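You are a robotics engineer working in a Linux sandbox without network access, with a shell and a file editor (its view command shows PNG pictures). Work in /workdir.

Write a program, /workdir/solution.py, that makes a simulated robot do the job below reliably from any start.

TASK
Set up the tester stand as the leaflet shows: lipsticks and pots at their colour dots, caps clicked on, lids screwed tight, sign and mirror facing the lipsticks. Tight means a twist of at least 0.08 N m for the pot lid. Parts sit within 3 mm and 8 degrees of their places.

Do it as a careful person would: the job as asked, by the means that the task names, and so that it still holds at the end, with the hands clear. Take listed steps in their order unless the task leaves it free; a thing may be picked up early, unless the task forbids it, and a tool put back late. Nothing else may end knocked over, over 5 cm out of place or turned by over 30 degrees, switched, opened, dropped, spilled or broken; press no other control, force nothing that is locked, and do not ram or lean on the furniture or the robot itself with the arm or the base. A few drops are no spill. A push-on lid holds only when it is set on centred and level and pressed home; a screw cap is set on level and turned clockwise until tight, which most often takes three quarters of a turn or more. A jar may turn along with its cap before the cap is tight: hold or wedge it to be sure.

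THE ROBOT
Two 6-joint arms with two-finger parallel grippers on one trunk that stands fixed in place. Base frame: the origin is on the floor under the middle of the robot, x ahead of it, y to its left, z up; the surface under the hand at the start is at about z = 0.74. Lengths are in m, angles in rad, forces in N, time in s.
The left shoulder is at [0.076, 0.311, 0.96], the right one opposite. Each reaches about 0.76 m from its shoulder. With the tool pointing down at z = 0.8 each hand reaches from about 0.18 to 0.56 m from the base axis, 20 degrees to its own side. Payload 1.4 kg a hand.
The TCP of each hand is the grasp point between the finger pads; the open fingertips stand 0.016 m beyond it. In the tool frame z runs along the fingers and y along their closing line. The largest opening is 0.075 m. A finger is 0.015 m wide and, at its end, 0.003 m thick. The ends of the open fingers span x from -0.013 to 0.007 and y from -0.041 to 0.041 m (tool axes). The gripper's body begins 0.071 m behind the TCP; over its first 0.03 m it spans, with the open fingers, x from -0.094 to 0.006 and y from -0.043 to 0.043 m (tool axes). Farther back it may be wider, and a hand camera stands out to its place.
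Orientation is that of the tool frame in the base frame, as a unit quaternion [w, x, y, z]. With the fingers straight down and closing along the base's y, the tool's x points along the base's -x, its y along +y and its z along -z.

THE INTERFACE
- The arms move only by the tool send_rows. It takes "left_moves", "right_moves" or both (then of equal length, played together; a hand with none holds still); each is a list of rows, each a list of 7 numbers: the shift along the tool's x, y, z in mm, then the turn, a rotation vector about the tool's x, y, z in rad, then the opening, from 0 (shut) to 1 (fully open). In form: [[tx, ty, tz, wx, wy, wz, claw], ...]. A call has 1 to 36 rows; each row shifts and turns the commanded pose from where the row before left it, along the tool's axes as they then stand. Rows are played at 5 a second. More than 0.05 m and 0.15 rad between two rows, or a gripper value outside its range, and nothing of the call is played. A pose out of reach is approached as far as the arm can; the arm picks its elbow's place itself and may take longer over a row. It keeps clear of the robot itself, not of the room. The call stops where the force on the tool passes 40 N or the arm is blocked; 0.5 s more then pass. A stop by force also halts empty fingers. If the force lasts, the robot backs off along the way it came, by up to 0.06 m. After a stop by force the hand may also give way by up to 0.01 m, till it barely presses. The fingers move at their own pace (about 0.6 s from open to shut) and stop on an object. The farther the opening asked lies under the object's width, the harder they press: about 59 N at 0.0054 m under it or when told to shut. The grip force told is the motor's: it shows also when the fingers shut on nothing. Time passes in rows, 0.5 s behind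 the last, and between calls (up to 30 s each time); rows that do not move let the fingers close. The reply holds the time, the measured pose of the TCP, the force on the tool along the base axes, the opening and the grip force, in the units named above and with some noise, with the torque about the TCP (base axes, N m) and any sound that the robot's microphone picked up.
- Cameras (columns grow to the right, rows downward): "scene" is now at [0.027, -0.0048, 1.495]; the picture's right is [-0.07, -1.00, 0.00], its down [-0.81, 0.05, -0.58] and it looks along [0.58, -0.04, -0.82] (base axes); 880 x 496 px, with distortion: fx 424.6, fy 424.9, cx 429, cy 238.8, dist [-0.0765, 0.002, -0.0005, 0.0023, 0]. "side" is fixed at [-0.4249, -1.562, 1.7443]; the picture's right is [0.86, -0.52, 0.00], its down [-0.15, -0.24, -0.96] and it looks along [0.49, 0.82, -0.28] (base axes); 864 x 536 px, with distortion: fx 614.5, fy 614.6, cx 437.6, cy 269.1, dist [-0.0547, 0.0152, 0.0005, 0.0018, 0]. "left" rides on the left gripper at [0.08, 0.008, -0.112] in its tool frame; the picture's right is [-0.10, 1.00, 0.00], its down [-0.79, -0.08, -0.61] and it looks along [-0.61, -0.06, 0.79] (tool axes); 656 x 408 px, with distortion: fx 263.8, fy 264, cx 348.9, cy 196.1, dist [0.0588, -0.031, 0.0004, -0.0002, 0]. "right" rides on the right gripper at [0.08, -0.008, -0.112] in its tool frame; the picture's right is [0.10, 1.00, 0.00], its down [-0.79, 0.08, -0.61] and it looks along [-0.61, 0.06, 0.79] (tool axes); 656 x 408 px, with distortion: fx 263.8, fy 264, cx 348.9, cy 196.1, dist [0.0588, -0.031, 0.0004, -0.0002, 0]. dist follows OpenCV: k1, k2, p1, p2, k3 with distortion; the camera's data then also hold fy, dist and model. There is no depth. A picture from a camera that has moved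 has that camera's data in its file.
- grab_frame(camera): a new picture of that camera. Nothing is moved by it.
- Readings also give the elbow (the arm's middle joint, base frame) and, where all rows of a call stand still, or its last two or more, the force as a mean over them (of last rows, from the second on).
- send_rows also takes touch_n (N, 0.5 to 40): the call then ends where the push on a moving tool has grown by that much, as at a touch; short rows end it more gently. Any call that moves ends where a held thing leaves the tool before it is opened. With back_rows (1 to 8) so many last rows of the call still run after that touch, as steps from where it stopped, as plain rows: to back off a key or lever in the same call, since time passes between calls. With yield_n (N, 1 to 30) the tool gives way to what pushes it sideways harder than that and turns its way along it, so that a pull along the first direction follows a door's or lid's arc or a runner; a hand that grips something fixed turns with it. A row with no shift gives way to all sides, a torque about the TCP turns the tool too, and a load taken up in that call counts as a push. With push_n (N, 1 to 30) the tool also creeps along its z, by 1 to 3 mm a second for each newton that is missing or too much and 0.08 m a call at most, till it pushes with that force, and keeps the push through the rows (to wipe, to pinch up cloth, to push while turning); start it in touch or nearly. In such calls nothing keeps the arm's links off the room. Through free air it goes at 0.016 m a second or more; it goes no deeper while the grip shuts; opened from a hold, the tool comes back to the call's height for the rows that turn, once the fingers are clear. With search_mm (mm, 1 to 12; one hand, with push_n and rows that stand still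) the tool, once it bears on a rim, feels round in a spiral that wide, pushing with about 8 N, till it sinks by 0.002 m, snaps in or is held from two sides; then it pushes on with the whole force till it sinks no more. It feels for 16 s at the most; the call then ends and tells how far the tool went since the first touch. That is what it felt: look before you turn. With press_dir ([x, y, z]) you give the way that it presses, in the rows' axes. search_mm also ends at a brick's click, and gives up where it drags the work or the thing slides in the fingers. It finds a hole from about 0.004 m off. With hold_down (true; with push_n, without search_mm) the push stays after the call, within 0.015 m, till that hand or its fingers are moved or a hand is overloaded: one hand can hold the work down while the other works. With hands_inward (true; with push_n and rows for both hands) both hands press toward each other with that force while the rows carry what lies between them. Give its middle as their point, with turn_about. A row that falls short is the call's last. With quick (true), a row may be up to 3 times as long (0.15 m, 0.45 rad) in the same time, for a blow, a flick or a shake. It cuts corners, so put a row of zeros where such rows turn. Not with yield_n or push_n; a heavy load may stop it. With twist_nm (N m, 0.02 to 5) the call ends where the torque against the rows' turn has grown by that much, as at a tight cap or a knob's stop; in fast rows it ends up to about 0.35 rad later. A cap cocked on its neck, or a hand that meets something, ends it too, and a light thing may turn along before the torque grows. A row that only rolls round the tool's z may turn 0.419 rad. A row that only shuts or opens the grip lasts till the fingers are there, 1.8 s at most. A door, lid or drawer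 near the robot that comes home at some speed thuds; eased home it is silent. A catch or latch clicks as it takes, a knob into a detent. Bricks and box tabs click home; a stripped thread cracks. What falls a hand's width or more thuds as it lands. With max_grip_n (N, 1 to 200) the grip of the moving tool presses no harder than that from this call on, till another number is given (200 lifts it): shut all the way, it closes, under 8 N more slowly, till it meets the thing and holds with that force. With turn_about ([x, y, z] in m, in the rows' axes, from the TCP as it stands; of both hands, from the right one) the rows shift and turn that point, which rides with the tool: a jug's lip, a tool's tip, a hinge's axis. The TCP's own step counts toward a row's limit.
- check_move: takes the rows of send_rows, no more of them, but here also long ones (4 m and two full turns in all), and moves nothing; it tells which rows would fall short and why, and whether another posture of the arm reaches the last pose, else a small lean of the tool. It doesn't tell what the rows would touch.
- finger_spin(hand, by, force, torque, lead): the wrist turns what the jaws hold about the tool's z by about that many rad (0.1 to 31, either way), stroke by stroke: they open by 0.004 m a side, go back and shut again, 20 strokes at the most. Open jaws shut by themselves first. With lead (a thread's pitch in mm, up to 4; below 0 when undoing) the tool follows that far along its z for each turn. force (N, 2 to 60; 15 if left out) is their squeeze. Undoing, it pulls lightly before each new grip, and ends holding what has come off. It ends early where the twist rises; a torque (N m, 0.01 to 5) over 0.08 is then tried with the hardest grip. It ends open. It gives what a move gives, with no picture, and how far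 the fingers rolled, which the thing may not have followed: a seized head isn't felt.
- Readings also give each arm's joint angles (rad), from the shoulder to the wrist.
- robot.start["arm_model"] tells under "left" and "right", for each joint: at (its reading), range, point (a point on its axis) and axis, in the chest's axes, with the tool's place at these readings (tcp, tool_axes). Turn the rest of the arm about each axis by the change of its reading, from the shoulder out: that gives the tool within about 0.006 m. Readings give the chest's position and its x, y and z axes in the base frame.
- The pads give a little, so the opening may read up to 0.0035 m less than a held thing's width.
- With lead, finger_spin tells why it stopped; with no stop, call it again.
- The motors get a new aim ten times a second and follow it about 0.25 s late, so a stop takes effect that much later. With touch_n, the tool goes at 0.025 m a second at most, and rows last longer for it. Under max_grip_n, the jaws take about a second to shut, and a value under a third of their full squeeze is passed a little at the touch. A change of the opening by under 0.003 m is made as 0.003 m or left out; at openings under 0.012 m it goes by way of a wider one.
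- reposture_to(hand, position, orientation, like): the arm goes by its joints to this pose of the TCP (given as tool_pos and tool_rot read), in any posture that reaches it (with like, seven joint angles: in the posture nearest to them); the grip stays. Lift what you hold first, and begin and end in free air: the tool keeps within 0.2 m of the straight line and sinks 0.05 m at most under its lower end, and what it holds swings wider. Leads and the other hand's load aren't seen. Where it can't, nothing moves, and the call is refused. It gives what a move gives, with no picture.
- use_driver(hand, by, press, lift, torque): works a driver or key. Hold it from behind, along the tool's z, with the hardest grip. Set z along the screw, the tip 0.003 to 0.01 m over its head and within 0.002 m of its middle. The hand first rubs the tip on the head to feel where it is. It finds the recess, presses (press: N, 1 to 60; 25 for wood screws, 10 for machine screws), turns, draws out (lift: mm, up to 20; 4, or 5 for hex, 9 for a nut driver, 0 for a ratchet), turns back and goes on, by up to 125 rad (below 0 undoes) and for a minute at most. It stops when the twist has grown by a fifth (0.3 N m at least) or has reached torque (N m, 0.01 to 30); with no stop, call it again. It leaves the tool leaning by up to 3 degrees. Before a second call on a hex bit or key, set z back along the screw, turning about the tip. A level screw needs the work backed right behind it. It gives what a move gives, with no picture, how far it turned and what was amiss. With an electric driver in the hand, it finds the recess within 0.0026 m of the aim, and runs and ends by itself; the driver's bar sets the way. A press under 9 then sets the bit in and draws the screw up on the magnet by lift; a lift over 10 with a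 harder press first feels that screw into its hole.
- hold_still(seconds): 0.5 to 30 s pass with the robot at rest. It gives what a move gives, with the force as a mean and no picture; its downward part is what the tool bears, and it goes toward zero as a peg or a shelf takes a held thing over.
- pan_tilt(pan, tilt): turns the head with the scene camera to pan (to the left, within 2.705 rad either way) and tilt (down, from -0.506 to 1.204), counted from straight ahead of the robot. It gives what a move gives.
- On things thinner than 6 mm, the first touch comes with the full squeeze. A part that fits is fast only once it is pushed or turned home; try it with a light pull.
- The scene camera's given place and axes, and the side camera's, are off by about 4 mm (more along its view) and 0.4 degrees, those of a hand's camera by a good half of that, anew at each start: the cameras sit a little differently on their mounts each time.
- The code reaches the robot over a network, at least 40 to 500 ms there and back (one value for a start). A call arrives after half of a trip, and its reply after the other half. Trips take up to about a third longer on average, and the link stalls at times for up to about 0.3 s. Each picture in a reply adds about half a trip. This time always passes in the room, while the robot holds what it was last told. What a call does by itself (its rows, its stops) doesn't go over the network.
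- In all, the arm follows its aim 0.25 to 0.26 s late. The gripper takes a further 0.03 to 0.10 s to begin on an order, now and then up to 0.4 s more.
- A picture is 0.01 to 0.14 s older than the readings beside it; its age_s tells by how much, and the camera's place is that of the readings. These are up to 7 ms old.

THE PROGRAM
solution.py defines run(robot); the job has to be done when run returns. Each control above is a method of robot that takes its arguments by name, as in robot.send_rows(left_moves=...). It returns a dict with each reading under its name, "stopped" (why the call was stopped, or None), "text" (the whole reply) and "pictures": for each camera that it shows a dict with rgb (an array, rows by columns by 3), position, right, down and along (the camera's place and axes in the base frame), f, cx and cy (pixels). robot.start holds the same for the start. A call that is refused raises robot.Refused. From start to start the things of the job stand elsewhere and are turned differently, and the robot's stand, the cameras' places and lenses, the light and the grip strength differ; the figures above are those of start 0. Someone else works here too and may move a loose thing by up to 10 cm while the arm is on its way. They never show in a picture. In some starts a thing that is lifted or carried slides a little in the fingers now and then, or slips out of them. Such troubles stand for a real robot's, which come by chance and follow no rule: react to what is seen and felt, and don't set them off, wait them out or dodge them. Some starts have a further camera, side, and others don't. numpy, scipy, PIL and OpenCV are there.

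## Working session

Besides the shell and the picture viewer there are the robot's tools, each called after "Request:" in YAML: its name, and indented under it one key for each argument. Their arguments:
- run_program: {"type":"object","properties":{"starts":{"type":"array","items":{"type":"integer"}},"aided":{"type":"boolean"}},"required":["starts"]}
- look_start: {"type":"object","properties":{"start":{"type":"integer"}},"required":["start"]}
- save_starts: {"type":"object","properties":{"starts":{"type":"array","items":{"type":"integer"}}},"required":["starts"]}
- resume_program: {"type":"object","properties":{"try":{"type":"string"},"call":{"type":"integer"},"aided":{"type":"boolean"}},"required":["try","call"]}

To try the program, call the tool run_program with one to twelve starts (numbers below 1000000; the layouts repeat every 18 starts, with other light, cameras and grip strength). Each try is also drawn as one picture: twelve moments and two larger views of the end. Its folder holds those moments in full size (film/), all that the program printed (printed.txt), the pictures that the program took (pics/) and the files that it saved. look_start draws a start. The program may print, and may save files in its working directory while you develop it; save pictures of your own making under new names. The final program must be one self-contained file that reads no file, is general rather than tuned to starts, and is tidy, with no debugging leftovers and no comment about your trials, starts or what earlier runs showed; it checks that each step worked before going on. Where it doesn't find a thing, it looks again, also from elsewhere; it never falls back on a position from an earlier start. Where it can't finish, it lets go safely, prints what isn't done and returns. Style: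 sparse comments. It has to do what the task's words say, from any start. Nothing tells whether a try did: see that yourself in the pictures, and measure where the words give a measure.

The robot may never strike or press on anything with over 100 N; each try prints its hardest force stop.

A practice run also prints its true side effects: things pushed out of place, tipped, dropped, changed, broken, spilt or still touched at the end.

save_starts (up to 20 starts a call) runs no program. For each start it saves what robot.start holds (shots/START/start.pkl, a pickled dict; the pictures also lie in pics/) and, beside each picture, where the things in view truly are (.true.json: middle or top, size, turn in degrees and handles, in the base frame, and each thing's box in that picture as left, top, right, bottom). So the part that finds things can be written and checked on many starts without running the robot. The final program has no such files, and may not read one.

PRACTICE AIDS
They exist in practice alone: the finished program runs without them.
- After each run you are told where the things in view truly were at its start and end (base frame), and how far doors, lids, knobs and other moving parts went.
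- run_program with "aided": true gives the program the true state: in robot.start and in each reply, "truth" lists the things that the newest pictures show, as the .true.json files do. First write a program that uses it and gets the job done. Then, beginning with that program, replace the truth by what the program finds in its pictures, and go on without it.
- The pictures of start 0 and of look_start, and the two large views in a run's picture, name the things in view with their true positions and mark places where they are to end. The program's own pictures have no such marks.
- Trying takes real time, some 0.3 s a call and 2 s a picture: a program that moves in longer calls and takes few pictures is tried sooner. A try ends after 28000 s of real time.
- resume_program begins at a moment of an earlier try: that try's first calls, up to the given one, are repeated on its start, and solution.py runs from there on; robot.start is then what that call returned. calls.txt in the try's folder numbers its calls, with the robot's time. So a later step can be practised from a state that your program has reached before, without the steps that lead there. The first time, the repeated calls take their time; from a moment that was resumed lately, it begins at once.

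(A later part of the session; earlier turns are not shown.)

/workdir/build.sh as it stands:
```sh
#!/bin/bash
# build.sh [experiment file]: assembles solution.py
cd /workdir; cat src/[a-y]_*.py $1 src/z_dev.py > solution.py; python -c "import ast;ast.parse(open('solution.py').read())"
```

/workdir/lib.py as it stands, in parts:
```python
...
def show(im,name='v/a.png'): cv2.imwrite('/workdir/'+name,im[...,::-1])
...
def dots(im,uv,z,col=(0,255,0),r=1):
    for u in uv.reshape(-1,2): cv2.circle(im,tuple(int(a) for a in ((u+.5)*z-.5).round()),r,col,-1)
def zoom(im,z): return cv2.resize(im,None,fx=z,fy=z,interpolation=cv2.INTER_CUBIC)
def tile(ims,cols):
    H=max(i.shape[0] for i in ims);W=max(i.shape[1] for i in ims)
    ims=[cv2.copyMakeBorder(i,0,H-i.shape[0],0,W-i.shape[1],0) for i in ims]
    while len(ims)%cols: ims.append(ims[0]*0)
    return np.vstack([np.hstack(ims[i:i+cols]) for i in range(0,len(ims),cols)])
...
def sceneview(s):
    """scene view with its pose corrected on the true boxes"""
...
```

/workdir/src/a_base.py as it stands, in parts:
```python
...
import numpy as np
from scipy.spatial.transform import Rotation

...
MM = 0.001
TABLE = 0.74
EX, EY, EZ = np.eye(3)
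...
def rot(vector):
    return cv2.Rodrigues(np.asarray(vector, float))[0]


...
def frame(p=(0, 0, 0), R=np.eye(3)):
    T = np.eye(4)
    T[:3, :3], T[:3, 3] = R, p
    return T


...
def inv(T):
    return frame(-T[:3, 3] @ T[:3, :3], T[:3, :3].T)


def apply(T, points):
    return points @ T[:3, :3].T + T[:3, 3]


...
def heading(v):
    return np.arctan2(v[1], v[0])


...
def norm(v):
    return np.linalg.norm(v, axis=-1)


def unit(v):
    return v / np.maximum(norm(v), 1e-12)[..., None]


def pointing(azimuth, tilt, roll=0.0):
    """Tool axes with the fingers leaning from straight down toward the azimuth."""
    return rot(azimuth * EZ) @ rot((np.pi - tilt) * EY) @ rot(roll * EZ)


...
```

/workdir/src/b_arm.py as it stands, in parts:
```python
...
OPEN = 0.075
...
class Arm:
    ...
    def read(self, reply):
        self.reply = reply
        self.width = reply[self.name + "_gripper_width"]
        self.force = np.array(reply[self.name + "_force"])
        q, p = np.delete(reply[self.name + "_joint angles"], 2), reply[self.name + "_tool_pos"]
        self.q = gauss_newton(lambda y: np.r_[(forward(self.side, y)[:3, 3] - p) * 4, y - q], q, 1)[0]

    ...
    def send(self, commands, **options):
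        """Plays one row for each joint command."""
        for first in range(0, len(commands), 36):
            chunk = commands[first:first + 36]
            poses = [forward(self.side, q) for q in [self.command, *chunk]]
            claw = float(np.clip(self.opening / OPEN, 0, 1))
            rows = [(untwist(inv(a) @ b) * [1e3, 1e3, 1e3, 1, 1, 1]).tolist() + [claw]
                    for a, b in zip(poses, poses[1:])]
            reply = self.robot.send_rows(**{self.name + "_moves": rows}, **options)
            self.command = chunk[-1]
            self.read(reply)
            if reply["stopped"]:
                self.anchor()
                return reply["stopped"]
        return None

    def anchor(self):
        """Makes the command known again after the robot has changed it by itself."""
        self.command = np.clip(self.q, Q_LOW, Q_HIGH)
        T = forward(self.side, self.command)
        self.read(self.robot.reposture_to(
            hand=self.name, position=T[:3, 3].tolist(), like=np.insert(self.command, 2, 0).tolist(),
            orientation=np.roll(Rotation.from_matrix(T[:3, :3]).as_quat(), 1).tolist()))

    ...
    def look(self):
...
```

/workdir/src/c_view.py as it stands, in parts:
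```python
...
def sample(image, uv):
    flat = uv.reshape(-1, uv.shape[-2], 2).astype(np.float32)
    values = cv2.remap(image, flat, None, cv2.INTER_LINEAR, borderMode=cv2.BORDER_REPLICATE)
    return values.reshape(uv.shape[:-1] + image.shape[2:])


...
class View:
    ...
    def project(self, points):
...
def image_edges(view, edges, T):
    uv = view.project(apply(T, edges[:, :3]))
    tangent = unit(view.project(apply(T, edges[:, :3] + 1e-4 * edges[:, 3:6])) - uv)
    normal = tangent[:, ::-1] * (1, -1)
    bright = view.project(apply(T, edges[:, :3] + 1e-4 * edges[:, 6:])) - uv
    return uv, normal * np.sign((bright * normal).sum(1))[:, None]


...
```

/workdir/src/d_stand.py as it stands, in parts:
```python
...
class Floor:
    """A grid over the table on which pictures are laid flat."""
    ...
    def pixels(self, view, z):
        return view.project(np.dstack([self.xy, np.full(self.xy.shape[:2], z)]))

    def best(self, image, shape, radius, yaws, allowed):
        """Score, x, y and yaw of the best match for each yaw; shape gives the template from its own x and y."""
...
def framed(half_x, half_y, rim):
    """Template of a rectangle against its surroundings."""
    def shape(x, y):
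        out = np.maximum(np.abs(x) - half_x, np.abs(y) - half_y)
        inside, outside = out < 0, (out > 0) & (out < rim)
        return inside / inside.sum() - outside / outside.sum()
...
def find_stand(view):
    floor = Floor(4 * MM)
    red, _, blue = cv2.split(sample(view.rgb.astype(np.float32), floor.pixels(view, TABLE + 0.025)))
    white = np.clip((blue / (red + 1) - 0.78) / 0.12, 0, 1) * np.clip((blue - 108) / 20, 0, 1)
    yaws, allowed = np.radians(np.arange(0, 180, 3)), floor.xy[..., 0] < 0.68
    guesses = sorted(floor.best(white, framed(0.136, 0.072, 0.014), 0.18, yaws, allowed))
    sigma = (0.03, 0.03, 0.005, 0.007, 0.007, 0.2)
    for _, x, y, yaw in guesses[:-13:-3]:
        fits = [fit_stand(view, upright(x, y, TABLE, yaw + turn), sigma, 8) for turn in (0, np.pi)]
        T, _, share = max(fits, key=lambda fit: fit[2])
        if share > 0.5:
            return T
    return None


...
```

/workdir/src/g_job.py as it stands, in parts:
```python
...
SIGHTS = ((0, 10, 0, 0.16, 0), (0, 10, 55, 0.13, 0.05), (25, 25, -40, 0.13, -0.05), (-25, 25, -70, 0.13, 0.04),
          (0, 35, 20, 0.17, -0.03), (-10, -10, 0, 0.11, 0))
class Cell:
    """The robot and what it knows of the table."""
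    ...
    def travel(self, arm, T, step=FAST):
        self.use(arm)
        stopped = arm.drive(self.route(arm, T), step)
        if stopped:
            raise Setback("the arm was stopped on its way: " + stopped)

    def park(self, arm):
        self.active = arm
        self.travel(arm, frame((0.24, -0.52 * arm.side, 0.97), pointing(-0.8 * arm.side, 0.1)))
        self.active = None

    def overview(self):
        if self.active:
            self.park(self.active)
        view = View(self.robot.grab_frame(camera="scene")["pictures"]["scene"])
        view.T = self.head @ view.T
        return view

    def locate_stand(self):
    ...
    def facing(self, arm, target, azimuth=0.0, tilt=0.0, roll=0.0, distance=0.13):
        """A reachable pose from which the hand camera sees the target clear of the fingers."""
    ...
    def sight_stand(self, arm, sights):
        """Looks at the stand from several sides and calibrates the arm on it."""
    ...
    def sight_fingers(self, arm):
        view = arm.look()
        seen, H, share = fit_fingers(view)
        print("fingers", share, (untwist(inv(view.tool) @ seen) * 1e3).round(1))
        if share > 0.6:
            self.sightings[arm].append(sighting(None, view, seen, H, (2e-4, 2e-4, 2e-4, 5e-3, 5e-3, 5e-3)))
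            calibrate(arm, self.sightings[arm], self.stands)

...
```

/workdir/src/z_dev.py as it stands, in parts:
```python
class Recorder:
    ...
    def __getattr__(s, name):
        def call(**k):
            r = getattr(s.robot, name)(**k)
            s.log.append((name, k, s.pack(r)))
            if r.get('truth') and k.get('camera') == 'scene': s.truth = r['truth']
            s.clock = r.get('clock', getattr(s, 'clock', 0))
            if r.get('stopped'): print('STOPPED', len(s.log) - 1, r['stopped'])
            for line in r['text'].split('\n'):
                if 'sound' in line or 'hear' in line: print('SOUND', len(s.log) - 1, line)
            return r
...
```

View /workdir/v/a.png

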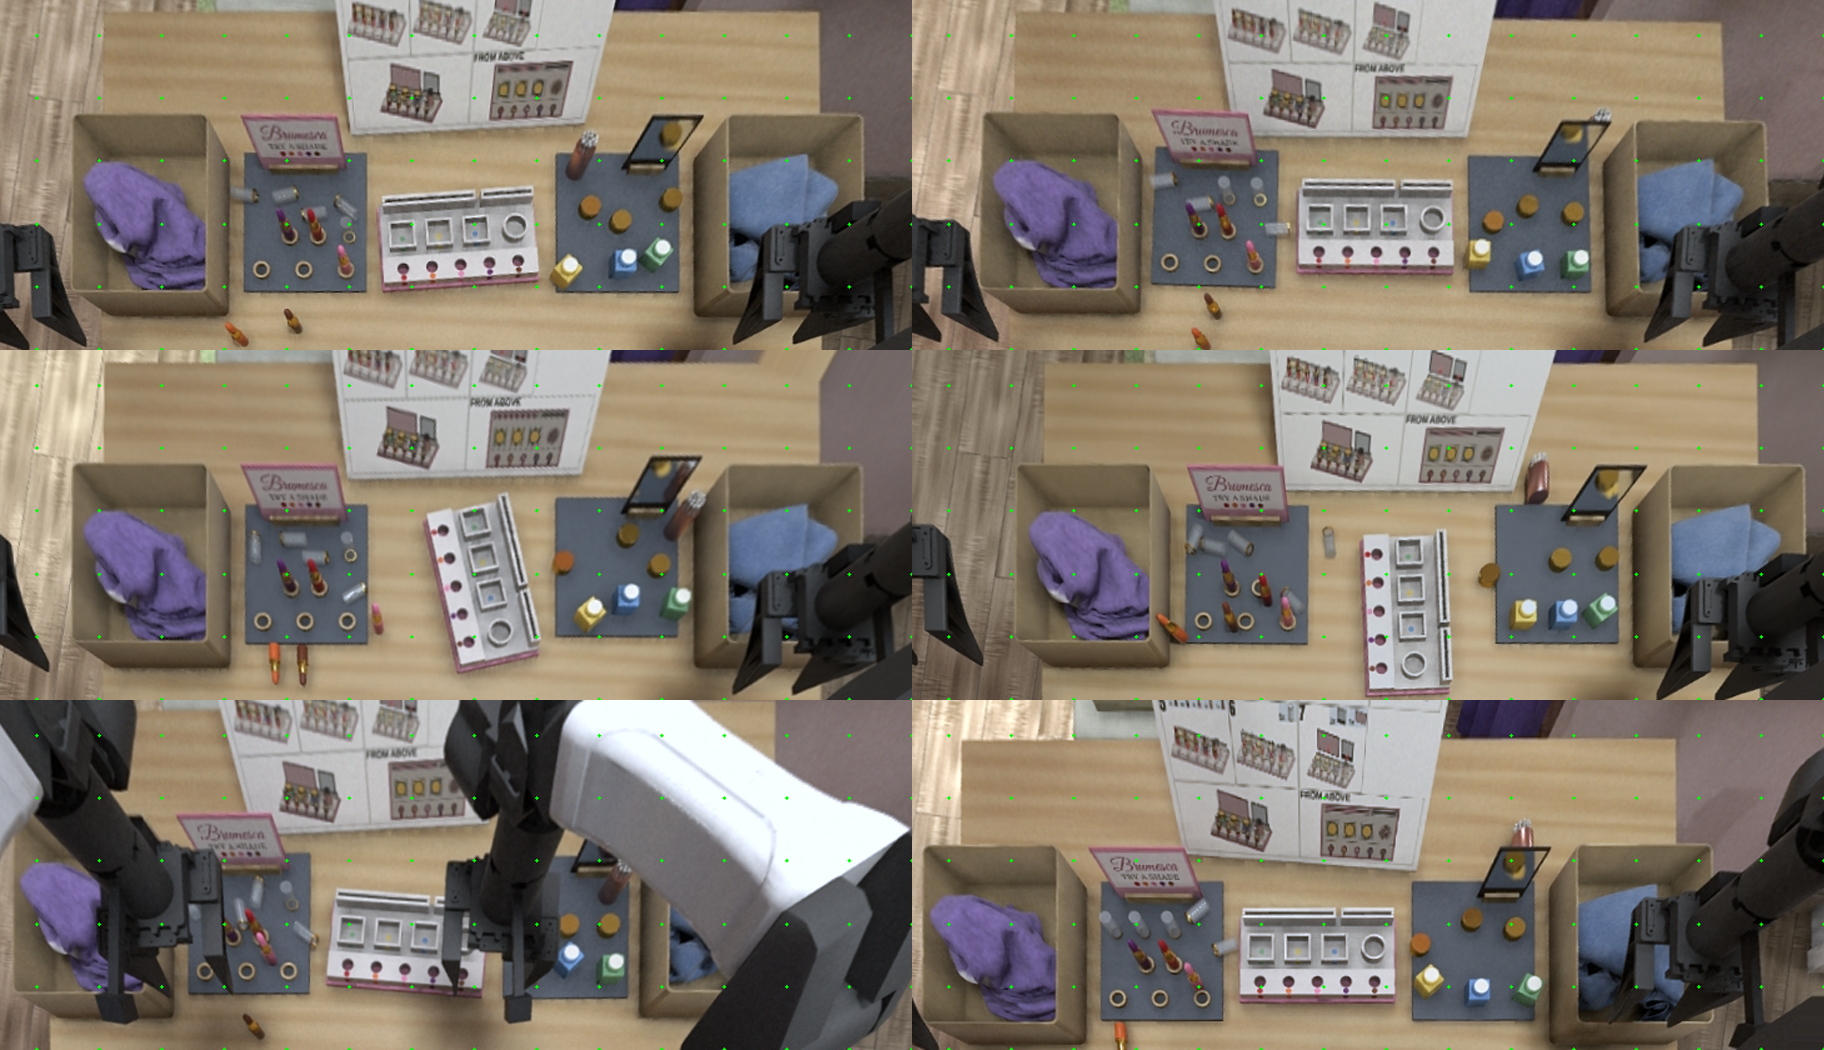

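```bash
cd /workdir; cat > src/e_parts.py <<'E'
# ---------------------------------------------------------------- colours and shapes

PAINTS = {
    "red": [(150, 25, 35), (85, 24, 22)], "orange": [(200, 102, 45), (145, 75, 38)],
    "pink": [(195, 110, 150), (130, 68, 80)], "purple": [(82, 36, 98), (46, 24, 46)],
    "brown": [(100, 54, 34), (66, 42, 30)], "green": [(85, 122, 88)], "yellow": [(165, 145, 68)],
    "blue": [(75, 108, 148)], "gold": [(130, 90, 30), (75, 58, 25)], "copper": [(112, 70, 58), (70, 48, 46)],
    "white": [(215, 218, 220)], "mat": [(80, 87, 94)], "wood": [(175, 155, 124)], "card": [(112, 98, 72)],
    "black": [(22, 22, 22)], "rose": [(135, 95, 110)], "clear": []}
PAINT = {name: i for i, name in enumerate(PAINTS)}


def paint_table():
    """For each paint and each colour of 32 x 32 x 32, how likely the colour shows that paint."""
    def features(rgb):
        r, g, b = np.log(np.asarray(rgb) + 12.0)
        return (r - b) / 2 ** 0.5 + 1j * (r + b - 2 * g) / 6 ** 0.5, (r + g + b) / 3

    chroma, light = features(np.indices((32, 32, 32)).reshape(3, -1) * 8 + 3.5)
    table = np.zeros((len(PAINTS), len(light)), np.float32)
    for row, tones in zip(table, PAINTS.values()):
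        for tone, level in map(features, tones):
            off = (chroma - tone) * np.exp(-1j * np.angle(tone))
            along, across = 0.05 + 0.2 * abs(tone), 0.035 + 0.07 * abs(tone)
            far = (off.real / along) ** 2 + (off.imag / across) ** 2 + ((light - level) / 0.4) ** 2
            row += np.exp(-far / 2) / (along * across) ** 0.5
    return table / (table.sum(0) + 0.3)


PAINT_TABLE = paint_table()


def likeness(paint, rgb):
    coarse = (rgb >> 3).astype(np.int32)
    return PAINT_TABLE[paint, coarse[..., 0] << 10 | coarse[..., 1] << 5 | coarse[..., 2]]


CIRCLE = np.array([(np.cos(a), np.sin(a)) for a in np.arange(48) * np.pi / 24])


def oblong(x, y):
    return np.array([(x, y), (-x, y), (-x, -y), (x, -y)], float)


class Shape:
    """Bodies that are each an outline swept along a profile of (scale, z in mm, paint from there on)."""

    def __init__(self, *bodies):
        self.bodies, seams, spots = [], [], []
        for outline, profile in bodies:
            scale, z = np.array([row[:2] for row in profile], float).T
            paints = [PAINT[row[2]] for row in profile[:-1]]
            self.bodies.append((outline, scale * MM, z * MM + np.arange(len(z)) * 1e-9))
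            corner = np.dstack([outline * scale[:, None, None], np.tile(z[:, None], len(outline))]) * MM
            onward = np.roll(corner, -1, 1)
            middle = (corner[1:] + corner[:-1] + onward[1:] + onward[:-1]) / 4
            normal = unit(np.cross(onward[1:] - corner[:-1], corner[1:] - onward[:-1]))
            flat = len(outline) == 4
            for i, j in np.ndindex(middle.shape[:2]):
                lines = [(corner[i, j], corner[i + 1, j], (i, j - 1))]
                if i and (flat or j % 3 == 0):
                    lines.append((corner[i, j], onward[i, j], (i - 1, j)))
                for a, b, other in lines:
                    sharp = normal[i, j] @ normal[other] < 0.8 or paints[i] != paints[other[0]]
                    faces = [np.r_[unit(middle[f] - (a + b) / 2), normal[f], paints[f[0]]] for f in ((i, j), other)]
                    count = int(min(norm(b - a) / (3.5 * MM) + 1, 14))
                    seams += [np.r_[a + (b - a) * (k + 0.5) / count, unit(b - a), sharp, *faces] for k in range(count)]
                if norm(corner[i + 1, j] - corner[i, j]) > 2.5 * MM and (flat or j % 4 == 0):
                    for s, t in itertools.product((0.2, 0.5, 0.8) if flat else (0.5,), (0.3, 0.7)):
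                        low, high = corner[i:i + 2, j] * (1 - s) + onward[i:i + 2, j] * s
                        spots.append(np.r_[low + (high - low) * t, normal[i, j], paints[i]])
        self.seams, self.spots = np.array(seams), np.array(spots)
        self.size = np.abs(self.seams[:, :3]).max(0) * (2, 2, 1)
        self.round = all(len(outline) > 4 for outline, _ in bodies)
        self.hull = self.seams[ConvexHull(self.seams[:, :3]).vertices, :3]

    def shaded(self, points, eye):
        """Whether the shape itself lies between the points and the eye."""
        path = points[:, None] + unit(eye - points)[:, None] * (1.6 ** np.arange(9) * MM)[:, None]
        inside = False
        for outline, scale, z in self.bodies:
            out = norm(path[..., :2]) if len(outline) > 4 else (np.abs(path[..., :2]) / outline[0]).max(-1)
            inside |= (out < 0.97 * np.interp(path[..., 2], z, scale, 0, 0)).any(1)
        return inside

    def outline(self, eye):
        """The edges that show from the eye, and the paint inside each (-1 for a mere crease)."""
        s = self.seams
        first, second = (np.einsum("ij,ij->i", eye - s[:, :3], s[:, k:k + 3]) > 0 for k in (10, 17))
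        keep = (first ^ second) | (first & second & (s[:, 6] > 0))
        s, first, second = s[keep], first[keep], second[keep]
        inside = np.where(first[:, None], s[:, 7:14], s[:, 14:21])
        paint = np.where(first & second & (s[:, 13] == s[:, 20]), -1, inside[:, 6])
        keep = ~self.shaded(s[:, :3], eye)
        return np.c_[s[:, :6], inside[:, :3]][keep], paint[keep].astype(int)

    def surface(self, eye):
        s = self.spots[(unit(eye - self.spots[:, :3]) * self.spots[:, 3:6]).sum(1) > 0.4]
        s = s[~self.shaded(s[:, :3], eye)]
        return s[:, :3], s[:, 6].astype(int)

    def match(self, view, R, places, blur):
        """For the shape's foot at each of the places: how well the view agrees, and how much of it is in sight."""
        T = frame(places.mean(0), R)
        eye = apply(inv(T), view.T[:3, 3])
        (edges, inner), (spots, paints) = self.outline(eye), self.surface(eye)
        edges, inner = edges[inner >= 0], inner[inner >= 0]
        gap = image_edges(view, edges, T)[1] * (1.1 + blur * view.f[0] / norm(eye))
        uv = view.project(edges[:, :3] @ R.T + places[:, None])
        inside, outside, free = sample(view.rgb, uv + gap), sample(view.rgb, uv - gap), sample(view.free, uv)
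        step = inside - outside.astype(np.float32)
        sheen = np.clip(step[..., 2] / (0.2 * outside[..., 2] + 3), -1, 1) * (step[..., 2] > 0.7 * step[..., 0])
        contrast = np.minimum(norm(step) / 50, 1)
        rim = np.where(inner == PAINT["clear"], sheen,
                       0.65 * (likeness(inner, inside) - likeness(inner, outside)) + 0.35 * contrast)
        score = (rim * free).sum(1) / (free.sum(1) + 3)
        spots, paints = spots[paints != PAINT["clear"]], paints[paints != PAINT["clear"]]
        if len(spots):
            uv = view.project(spots @ R.T + places[:, None])
            shown = sample(view.free, uv)
            score = 0.6 * score + 0.4 * (likeness(paints, sample(view.rgb, uv)) * shown).sum(1) / (shown.sum(1) + 1)
        return score, free.mean(1)


def slab(x, y, z, paint):
    return oblong(x / 2, y / 2), [(0, 0, paint), (1, 0, paint), (1, z, paint), (0, z)]


def lipstick(shade):
    return Shape((CIRCLE, [(0, 0, shade), (9.3, 0, shade), (9.3, 30, "gold"), (7.3, 30, "gold"), (7.3, 48, shade),
                           (6.3, 48.1, shade), (6.1, 61, shade), (5, 65, shade), (2.8, 67.3, shade), (0, 68)]))


def pot(shade):
    return Shape(slab(35.6, 35.6, 27, shade), (CIRCLE, [(14.5, 27, shade), (14.5, 35, shade), (12.5, 36, "white"), (0, 36)]))


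LID = Shape((CIRCLE, [(0, 0, "gold"), (16, 0, "gold"), (16, 9, "gold"), (0, 9)]))
CUP = Shape((CIRCLE, [(0, 0, "copper"), (16.5, 0, "copper"), (16.5, 50, "copper"), (12, 50, "copper"),
                      (12, 61, "white"), (13, 67, "white"), (0, 69)]))
CAP = Shape((CIRCLE, [(0, 0, "clear"), (10, 0, "gold"), (10, 2, "clear"), (10, 43, "clear"), (0, 43)]))
SIGN, MIRROR = Shape(slab(150, 4, 100, "rose")), Shape(slab(80, 4, 100, "black"))
MAT, BIN, LEAFLET = Shape(slab(220, 250, 6, "mat")), Shape(slab(210, 280, 90, "card")), Shape(slab(420, 4, 300, "white"))
E
sed -i 's/^from scipy.spatial.transform import Rotation/from scipy.spatial import ConvexHull\nfrom scipy.spatial.transform import Rotation/' src/a_base.py
cat > t.py <<'E'
from lib import *
v=sceneview(0);ims=[]
fl=Floor(.002,(.2,.8),(-.55,.4))
for s in (0,14,8):
    v=sceneview(s);im=sample(v.rgb,fl.pixels(v,.76))[::-1,::-1].copy()
    lab=np.array([likeness(i,im) for i in range(len(PAINTS)-1)])
    cols=np.array([t[0] for t in list(PAINTS.values())[:-1]]);cols[PAINT['copper']]=(0,255,255);cols[PAINT['brown']]=(0,0,255);cols[PAINT['gold']]=(255,255,0)
    ims+=[zoom(im,1.8),cv2.resize(np.einsum('kij,kc->ijc',lab,cols).astype(np.uint8),None,fx=1.8,fy=1.8,interpolation=0)]
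show(tile(ims,2))
t=time.time();L=lipstick('red');print(time.time()-t,len(L.seams),len(L.hull))
P=np.random.rand(121,3)*.02+[.5,.1,.74];t=time.time()
for i in range(100): L.match(v,np.eye(3),P,.001)
print((time.time()-t)*10,'ms')
E
python t.py
```

```text
0.07507014274597168 1472 368
6.441490650177002 ms
```

View /workdir/v/a.png

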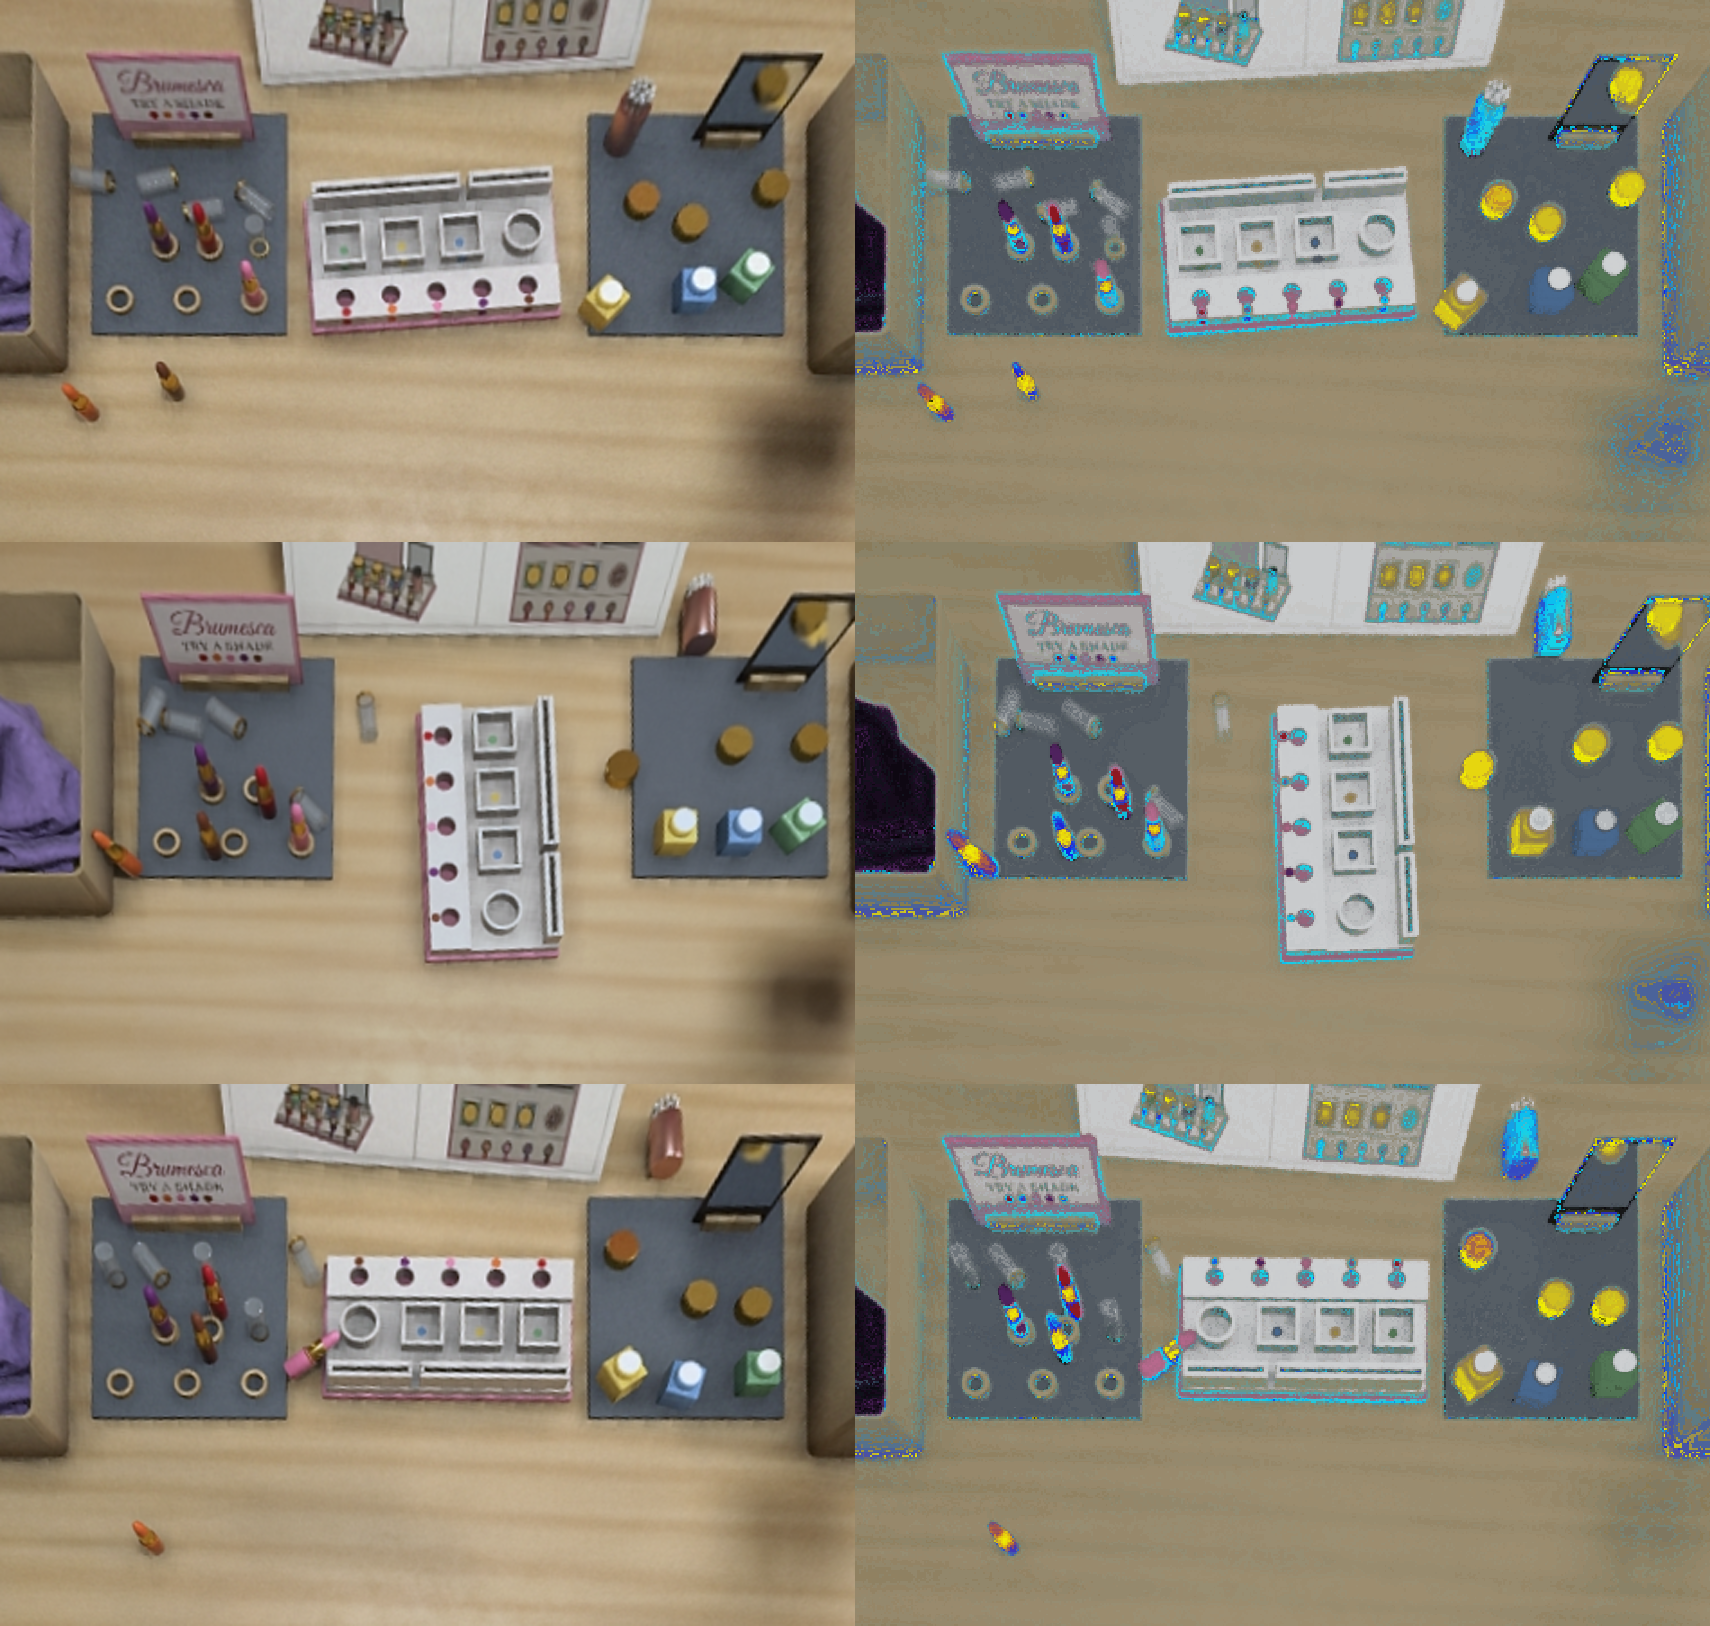

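```bash
cd /workdir; python - <<'E'
s=open('src/e_parts.py').read()
s=s.replace('''    return table / (table.sum(0) + 0.3)
''','''    weight = np.where(np.arange(len(table)) < PAINT["white"], 0.2, 1)[:, None]
    return np.float32(table / (table * (1 - weight) + (table * weight).sum(0) + 0.3))
''')
a=s.index('    def surface(');b=s.index('def slab(')
s=s[:a]+'''    @functools.cache
    def template(self, direction, distance):
        eye = self.middle + unit(np.array(direction, float)) * 1.3 ** distance
        edges, inner = self.outline(eye)
        edges, inner = edges[inner >= 0], inner[inner >= 0]
        spots = self.spots[(unit(eye - self.spots[:, :3]) * self.spots[:, 3:6]).sum(1) > 0.4]
        spots = spots[~self.shaded(spots[:, :3], eye) & (spots[:, 6] != PAINT["clear"])]
        spots, few = spots[::len(spots) // 24 + 1], slice(None, None, len(edges) // 56 + 1)
        return edges[few], inner[few], spots[:, :3], spots[:, 6].astype(int)

    def match(self, view, R, centres, blur):
        """For the shape's middle at each of the centres: how well the view agrees, and the share of it in sight."""
        eye = (view.T[:3, 3] - centres.mean(0)) @ R
        if self.round:
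            R, eye = R @ rot(heading(eye) * EZ), np.array([np.hypot(eye[0], eye[1]), 0, eye[2]])
        edges, inner, spots, paints = self.template(tuple(np.round(unit(eye) * 16)), round(np.log(norm(eye)) / 0.262))
        feet = centres - R @ self.middle
        gap = image_edges(view, edges, frame(feet.mean(0), R))[1] * (1.1 + blur * view.f[0] / norm(eye))
        uv = view.project(np.vstack([edges[:, :3], spots]) @ R.T + feet[:, None])
        uv, on = uv[:, :len(edges)], uv[:, len(edges):]
        inside, outside, free = sample(view.rgb, uv + gap), sample(view.rgb, uv - gap), sample(view.free, uv)
        step = inside - outside.astype(np.float32)
        sheen = np.clip(step[..., 2] / (0.2 * outside[..., 2] + 3), -1, 1) * (step[..., 2] > 0.7 * step[..., 0])
        rim = np.where(inner == PAINT["clear"], sheen,
                       0.65 * (likeness(inner, inside) - likeness(inner, outside)) + np.minimum(norm(step) / 140, 0.35))
        score = (rim * free).sum(1) / (free.sum(1) + 3)
        if len(spots):
            shown = sample(view.free, on)
            score = 0.6 * score + 0.4 * (likeness(paints, sample(view.rgb, on)) * shown).sum(1) / (shown.sum(1) + 1)
        return score, free.mean(1)

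    def score(self, views, R, centres, blur=0.0):
        scores, shares = np.array([self.match(view, R, centres, blur) for view in views]).transpose(1, 0, 2)
        return (scores * shares).sum(0) / (shares.sum(0) + 0.1)

    def height(self, R):
        """How high the middle is when the shape rests on a level surface."""
        return ((self.middle - self.hull) @ R[2]).max()


'''+s[b:]
s=s.replace("        self.round = all","        self.middle = self.size * EZ / 2\n        self.round = all")
open('src/e_parts.py','w').write(s)

s=open('src/b_arm.py').read()
s=s.replace('''            if reply["stopped"]:
                self.anchor()
                return reply["stopped"]
''','''            if reply["stopped"] or "out of reach" in reply["text"]:
                self.anchor()
                return reply["stopped"] or "the arm fell short"
''')
open('src/b_arm.py','w').write(s)
s=open('src/d_stand.py').read()
s=s.replace("floor.xy[..., 0] < 0.68","(floor.xy[..., 0] < 0.68) & (np.abs(floor.xy[..., 1]) < 0.42)")
open('src/d_stand.py','w').write(s)
s=open('src/z_dev.py').read()
s=s.replace("            for line in r['text']","            if 'out of reach' in r['text']: print('SHORT', len(s.log) - 1, [l for l in r['text'].split('\\n') if 'out of reach' in l][0][55:])\n            for line in r['text']")
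open('src/z_dev.py','w').write(s)
E
cat > src/e_search.py <<'E'
# ---------------------------------------------------------------- finding things

def lattice(reach, step, dimensions=2):
    line = np.arange(-round(reach / step), round(reach / step) + 1) * step
    return np.array([p + (0,) * (3 - dimensions) for p in itertools.product(line, repeat=dimensions)])


def posed(shape, centre, R):
    return frame(centre - R @ shape.middle, R)


def find_fixture(view, shape, around, reach, lean=0.0, turns=(0,)):
    """Pose of a large thing that stands on the table, about square to the robot."""
    centre, yaw = np.r_[around[:2], 0], -np.pi / 2
    for step, turns in ((0.008, turns), (0.004, (-0.02, 0, 0.02)), (0.002, (-0.01, 0, 0.01)), (0.001, (0,))):
        options = []
        for turn in turns:
            R = rot((yaw + turn) * EZ) @ rot(-lean * EX)
            centres = lattice(reach, step) + (*centre[:2], TABLE + shape.height(R))
            scores = shape.score([view], R, centres, step / 2)
            options.append((scores.max(), centres[scores.argmax()], yaw + turn, R))
        score, centre, yaw, R = max(options, key=lambda option: option[0])
        reach = 2 * step
    return posed(shape, centre, R), score


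def find_mats(view):
    floor = Floor(6 * MM)
    image = likeness(PAINT["mat"], sample(view.rgb, floor.pixels(view, TABLE)))
    guesses = [next(floor.best(image, framed(0.125, 0.11, 0.02), 0.15, [0], floor.xy[..., 1] * side < -0.08))
               for side in (-1, 1)]
    return [find_fixture(view, MAT, guess[1:3], 0.016, turns=(-0.08, -0.04, 0, 0.04, 0.08))[0] for guess in guesses]
E
cat > t.py <<'E'
from lib import *
ims=[]
for s in range(18):
    v=sceneview(s);t=time.time();mats=find_mats(v)
    bins=[find_fixture(v,BIN,m[:3,3]+(-.03,-.245*sd,0),.04) for m,sd in zip(mats,(-1,1))]
    lf=find_fixture(v,LEAFLET,(mats[0]+mats[1])[:3,3]/2+(.24,0,0),.07,np.radians(30),(-.08,-.04,0,.04,.08))
    print(s,round(time.time()-t,2),[(m[:2,3].round(3),round(np.degrees(heading(m[:3,0])))) for m in mats],[((b[:2,3]-m[:2,3]).round(3),round(q,2)) for (b,q),m in zip(bins,mats)],lf[0][:2,3].round(3),round(lf[1],2))
    im=zoom(v.rgb,1.5)
    for sh,T in [(MAT,m) for m in mats]+[(BIN,b[0]) for b in bins]+[(LEAFLET,lf[0])]:
        e,p=sh.outline(apply(inv(T),v.T[:3,3]));dots(im,v.project(apply(T,e[:,:3])),1.5,r=2)
    if s in(0,9,13,14,5,11): ims.append(im[30:530,150:1150])
show(tile(ims,2))
E
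python t.py
```

```text
0 0.13 [(array([0.567, 0.193]), -91), (array([ 0.567, -0.371]), -90)] [(array([-0.033,  0.243]), np.float64(0.22)), (array([-0.033, -0.239]), np.float64(0.29))] [ 0.736 -0.101] 0.6
1 0.09 [(array([0.568, 0.193]), -91), (array([ 0.528, -0.418]), -89)] [(array([-0.034,  0.245]), np.float64(0.21)), (array([-0.065, -0.197]), np.float64(0.18))] [ 0.741 -0.191] 0.4
2 0.06 [(array([0.572, 0.195]), -87), (array([ 0.564, -0.362]), -88)] [(array([-0.007,  0.217]), np.float64(0.19)), (array([-0.03 , -0.251]), np.float64(0.28))] [ 0.714 -0.151] 0.56
3 0.1 [(array([0.516, 0.244]), -89), (array([ 0.517, -0.321]), -90)] [(array([-0.018,  0.217]), np.float64(0.18)), (array([-0.026, -0.241]), np.float64(0.26))] [0.665 0.014] 0.56
4 0.08 [(array([0.569, 0.193]), -91), (array([ 0.569, -0.371]), -90)] [(array([-0.036,  0.242]), np.float64(0.22)), (array([-0.033, -0.242]), np.float64(0.31))] [ 0.734 -0.112] 0.58
5 0.08 [(array([0.568, 0.192]), -89), (array([ 0.567, -0.372]), -89)] [(array([-0.032,  0.244]), np.float64(0.32)), (array([-0.032, -0.237]), np.float64(0.28))] [ 0.75 -0.07] 0.56
6 0.09 [(array([0.568, 0.192]), -91), (array([ 0.568, -0.371]), -88)] [(array([-0.034,  0.243]), np.float64(0.2)), (array([-0.032, -0.24 ]), np.float64(0.3))] [ 0.733 -0.111] 0.54
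7 0.09 [(array([0.568, 0.243]), -90), (array([ 0.568, -0.321]), -89)] [(array([-0.035,  0.242]), np.float64(0.31)), (array([-0.032, -0.241]), np.float64(0.31))] [ 0.723 -0.014] 0.6
8 0.09 [(array([0.568, 0.192]), -91), (array([ 0.568, -0.371]), -90)] [(array([-0.035,  0.244]), np.float64(0.19)), (array([-0.032, -0.241]), np.float64(0.29))] [ 0.725 -0.062] 0.6
9 0.1 [(array([0.574, 0.198]), -91), (array([ 0.562, -0.366]), -89)] [(array([-0.04 ,  0.239]), np.float64(0.18)), (array([-0.032, -0.241]), np.float64(0.29))] [ 0.718 -0.046] 0.58
10 0.08 [(array([0.569, 0.191]), -91), (array([ 0.559, -0.373]), -91)] [(array([-0.034,  0.244]), np.float64(0.25)), (array([-0.024, -0.239]), np.float64(0.31))] [ 0.719 -0.114] 0.59
11 0.12 [(array([0.517, 0.293]), -90), (array([ 0.515, -0.271]), -91)] [(array([-0.033,  0.241]), np.float64(0.31)), (array([-0.023, -0.246]), np.float64(0.26))] [0.677 0.037] 0.48
12 0.08 [(array([0.568, 0.191]), -90), (array([ 0.569, -0.372]), -90)] [(array([-0.003,  0.217]), np.float64(0.2)), (array([-0.032, -0.239]), np.float64(0.3))] [ 0.733 -0.03 ] 0.57
13 0.07 [(array([0.568, 0.193]), -91), (array([ 0.58, -0.37]), -89)] [(array([-0.035,  0.244]), np.float64(0.25)), (array([-0.043, -0.242]), np.float64(0.29))] [ 0.743 -0.094] 0.6
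14 0.09 [(array([0.566, 0.14 ]), -90), (array([ 0.567, -0.421]), -91)] [(array([-0.034,  0.245]), np.float64(0.33)), (array([-0.035, -0.24 ]), np.float64(0.3))] [ 0.717 -0.131] 0.58
15 0.11 [(array([0.568, 0.293]), -91), (array([ 0.525, -0.275]), -85)] [(array([-0.035,  0.239]), np.float64(0.19)), (array([-0.07 , -0.224]), np.float64(0.16))] [0.739 0.081] 0.47
16 0.12 [(array([0.567, 0.182]), -89), (array([ 0.566, -0.372]), -89)] [(array([-0.033,  0.252]), np.float64(0.22)), (array([-0.03, -0.24]), np.float64(0.27))] [ 0.742 -0.088] 0.57
17 0.11 [(array([0.571, 0.298]), -89), (array([ 0.568, -0.27 ]), -89)] [(array([-0.076,  0.225]), np.float64(0.07)), (array([-0.032, -0.242]), np.float64(0.27))] [0.743 0.062] 0.47
```

View /workdir/v/a.png

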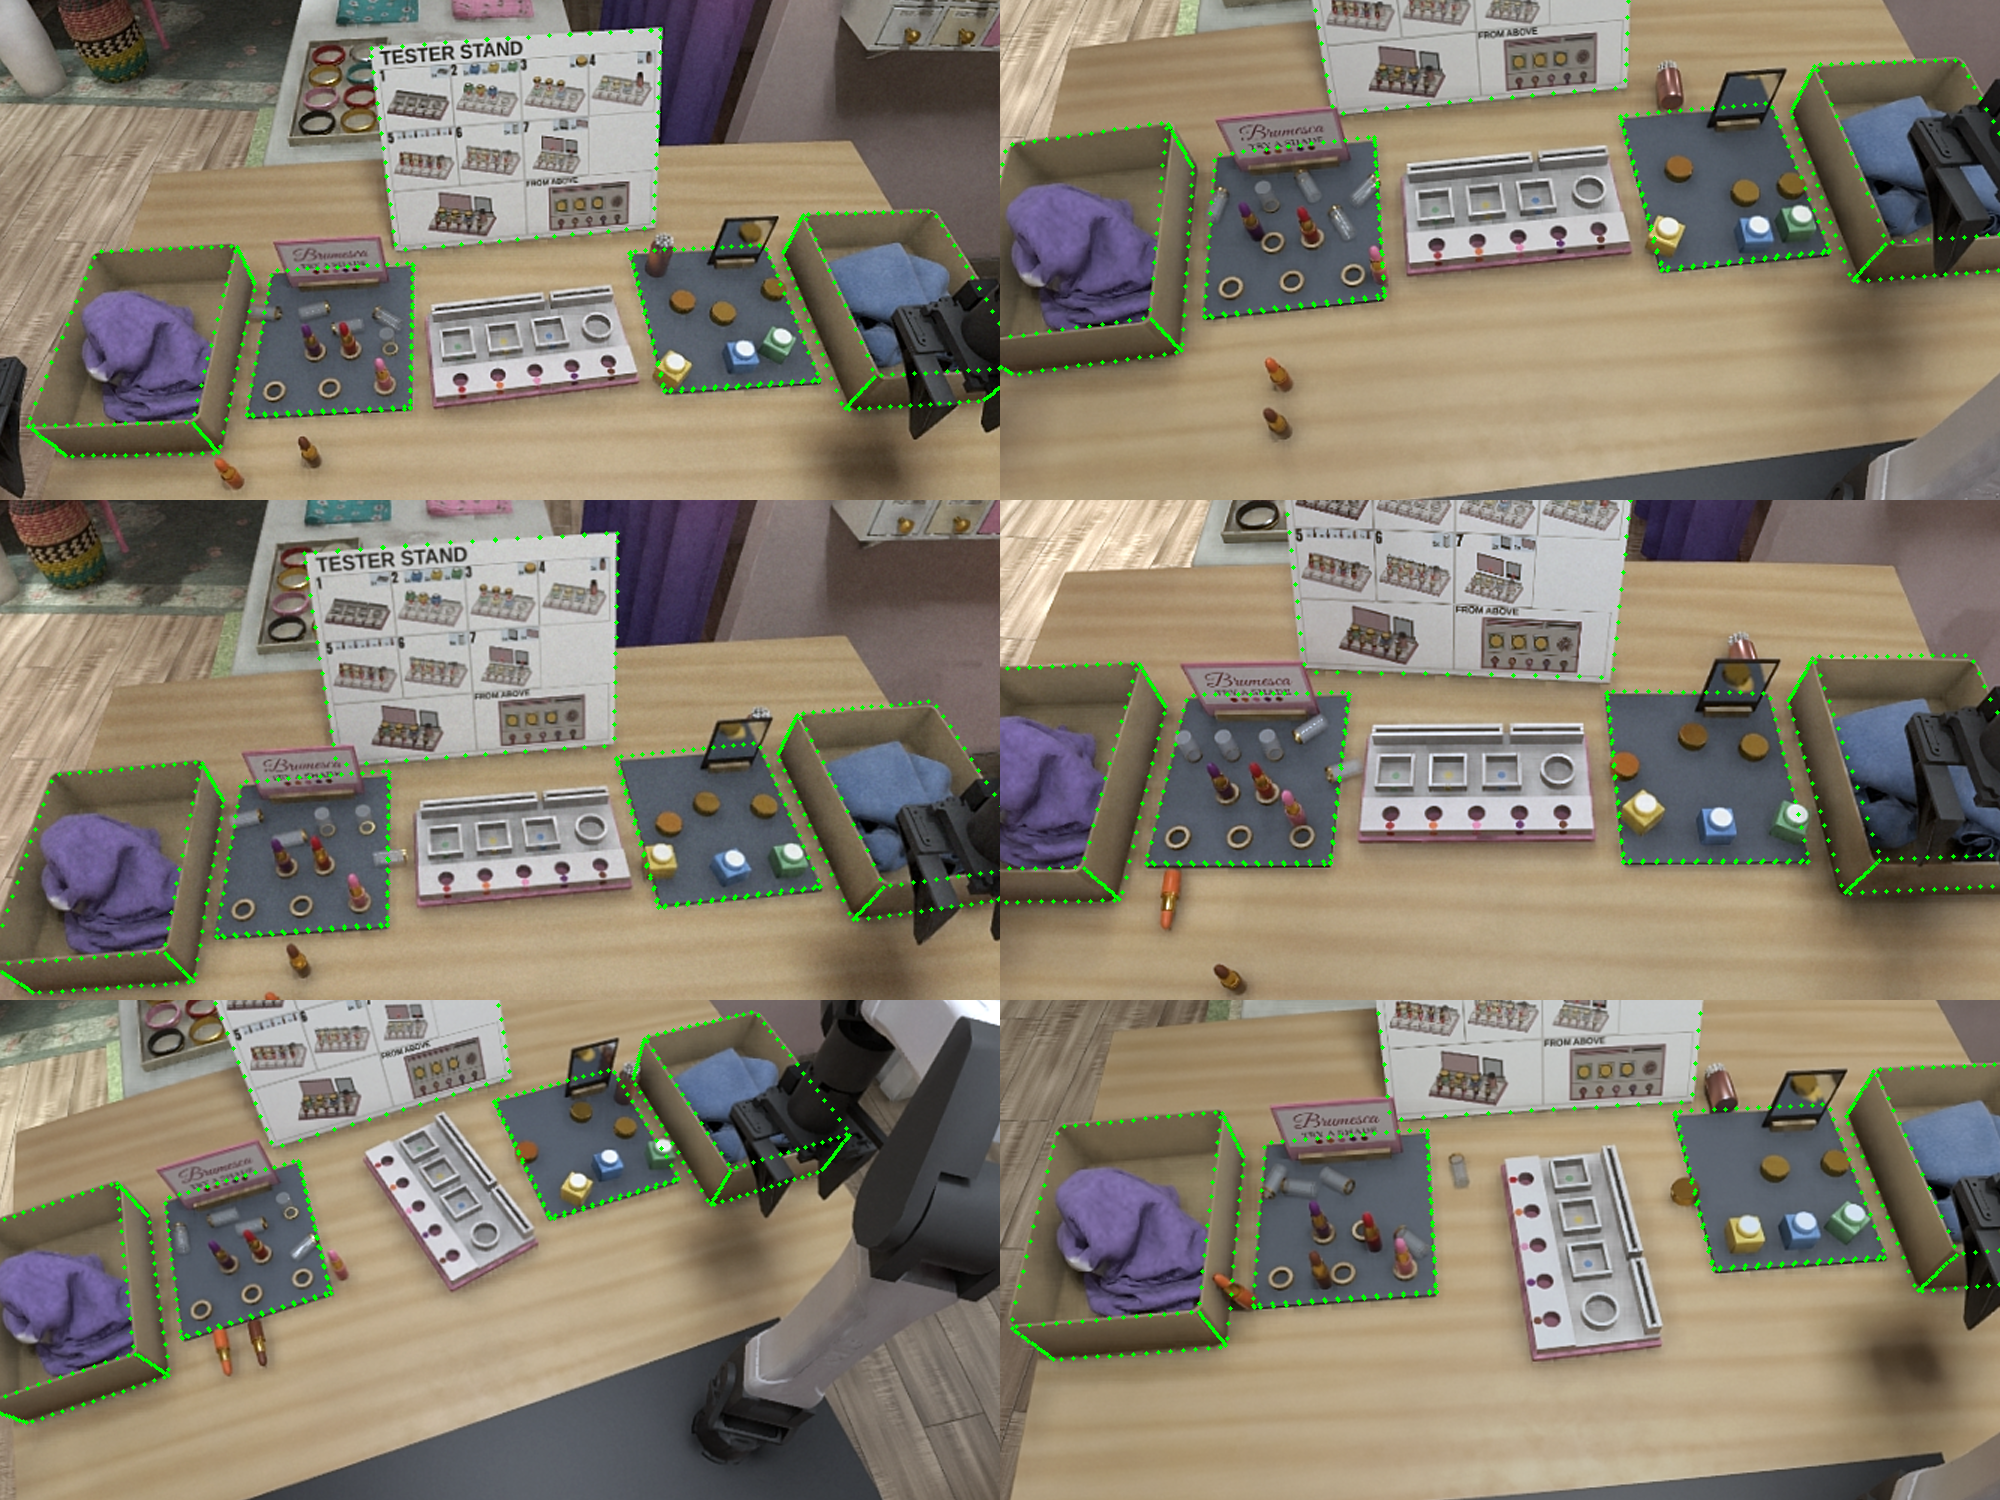

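```bash
cd /workdir; cat > exp/e3.py <<'E'
SURVEY = ((-0.24, 0.0, 0, 0), (-0.1, 0.04, 25, 0), (-0.08, -0.08, -20, 0), (0.02, -0.07, 20, 0), (0.03, 0.06, -25, 0), (0.1, -0.03, 0, 15))
def run(robot):
    import pickle
    c=Cell(robot)
    for arm in (c.left,c.right):
        arm.anchor();arm.opening=OPEN;c.park(arm)
    robot.pan_tilt(pan=-0.08,tilt=1.0)
    c.locate_stand()
    scene=c.overview();mats=find_mats(scene);views=[scene]
    for arm,mat in zip((c.left,c.right),mats):
        c.travel(arm,frame((.3,-.25*arm.side,.93),pointing(0,-.15)));c.sight_fingers(arm)
        c.sight_stand(arm,SIGHTS[:5])
        for dx,dy,az,tilt in SURVEY:
            T=c.facing(arm,mat[:3,3]+(dx,-dy*arm.side,.01),np.radians(az)*arm.side,np.radians(tilt),0,.15)
            if T is None: print('none');continue
            c.travel(arm,T);views.append(arm.look())
    c.park(arm)
    pickle.dump(dict(stand=c.stand,truth=robot.truth,x=[c.left.x,c.right.x],views=[{**{k:a for k,a in v.__dict__.items() if k!='rgb'},'png':cv2.imencode('.png',v.rgb)[1],'free':cv2.imencode('.png',v.free)[1]} for v in views]),open('survey.pkl','wb'))
E
./build.sh exp/e3.py
```

```text
(no output)
```

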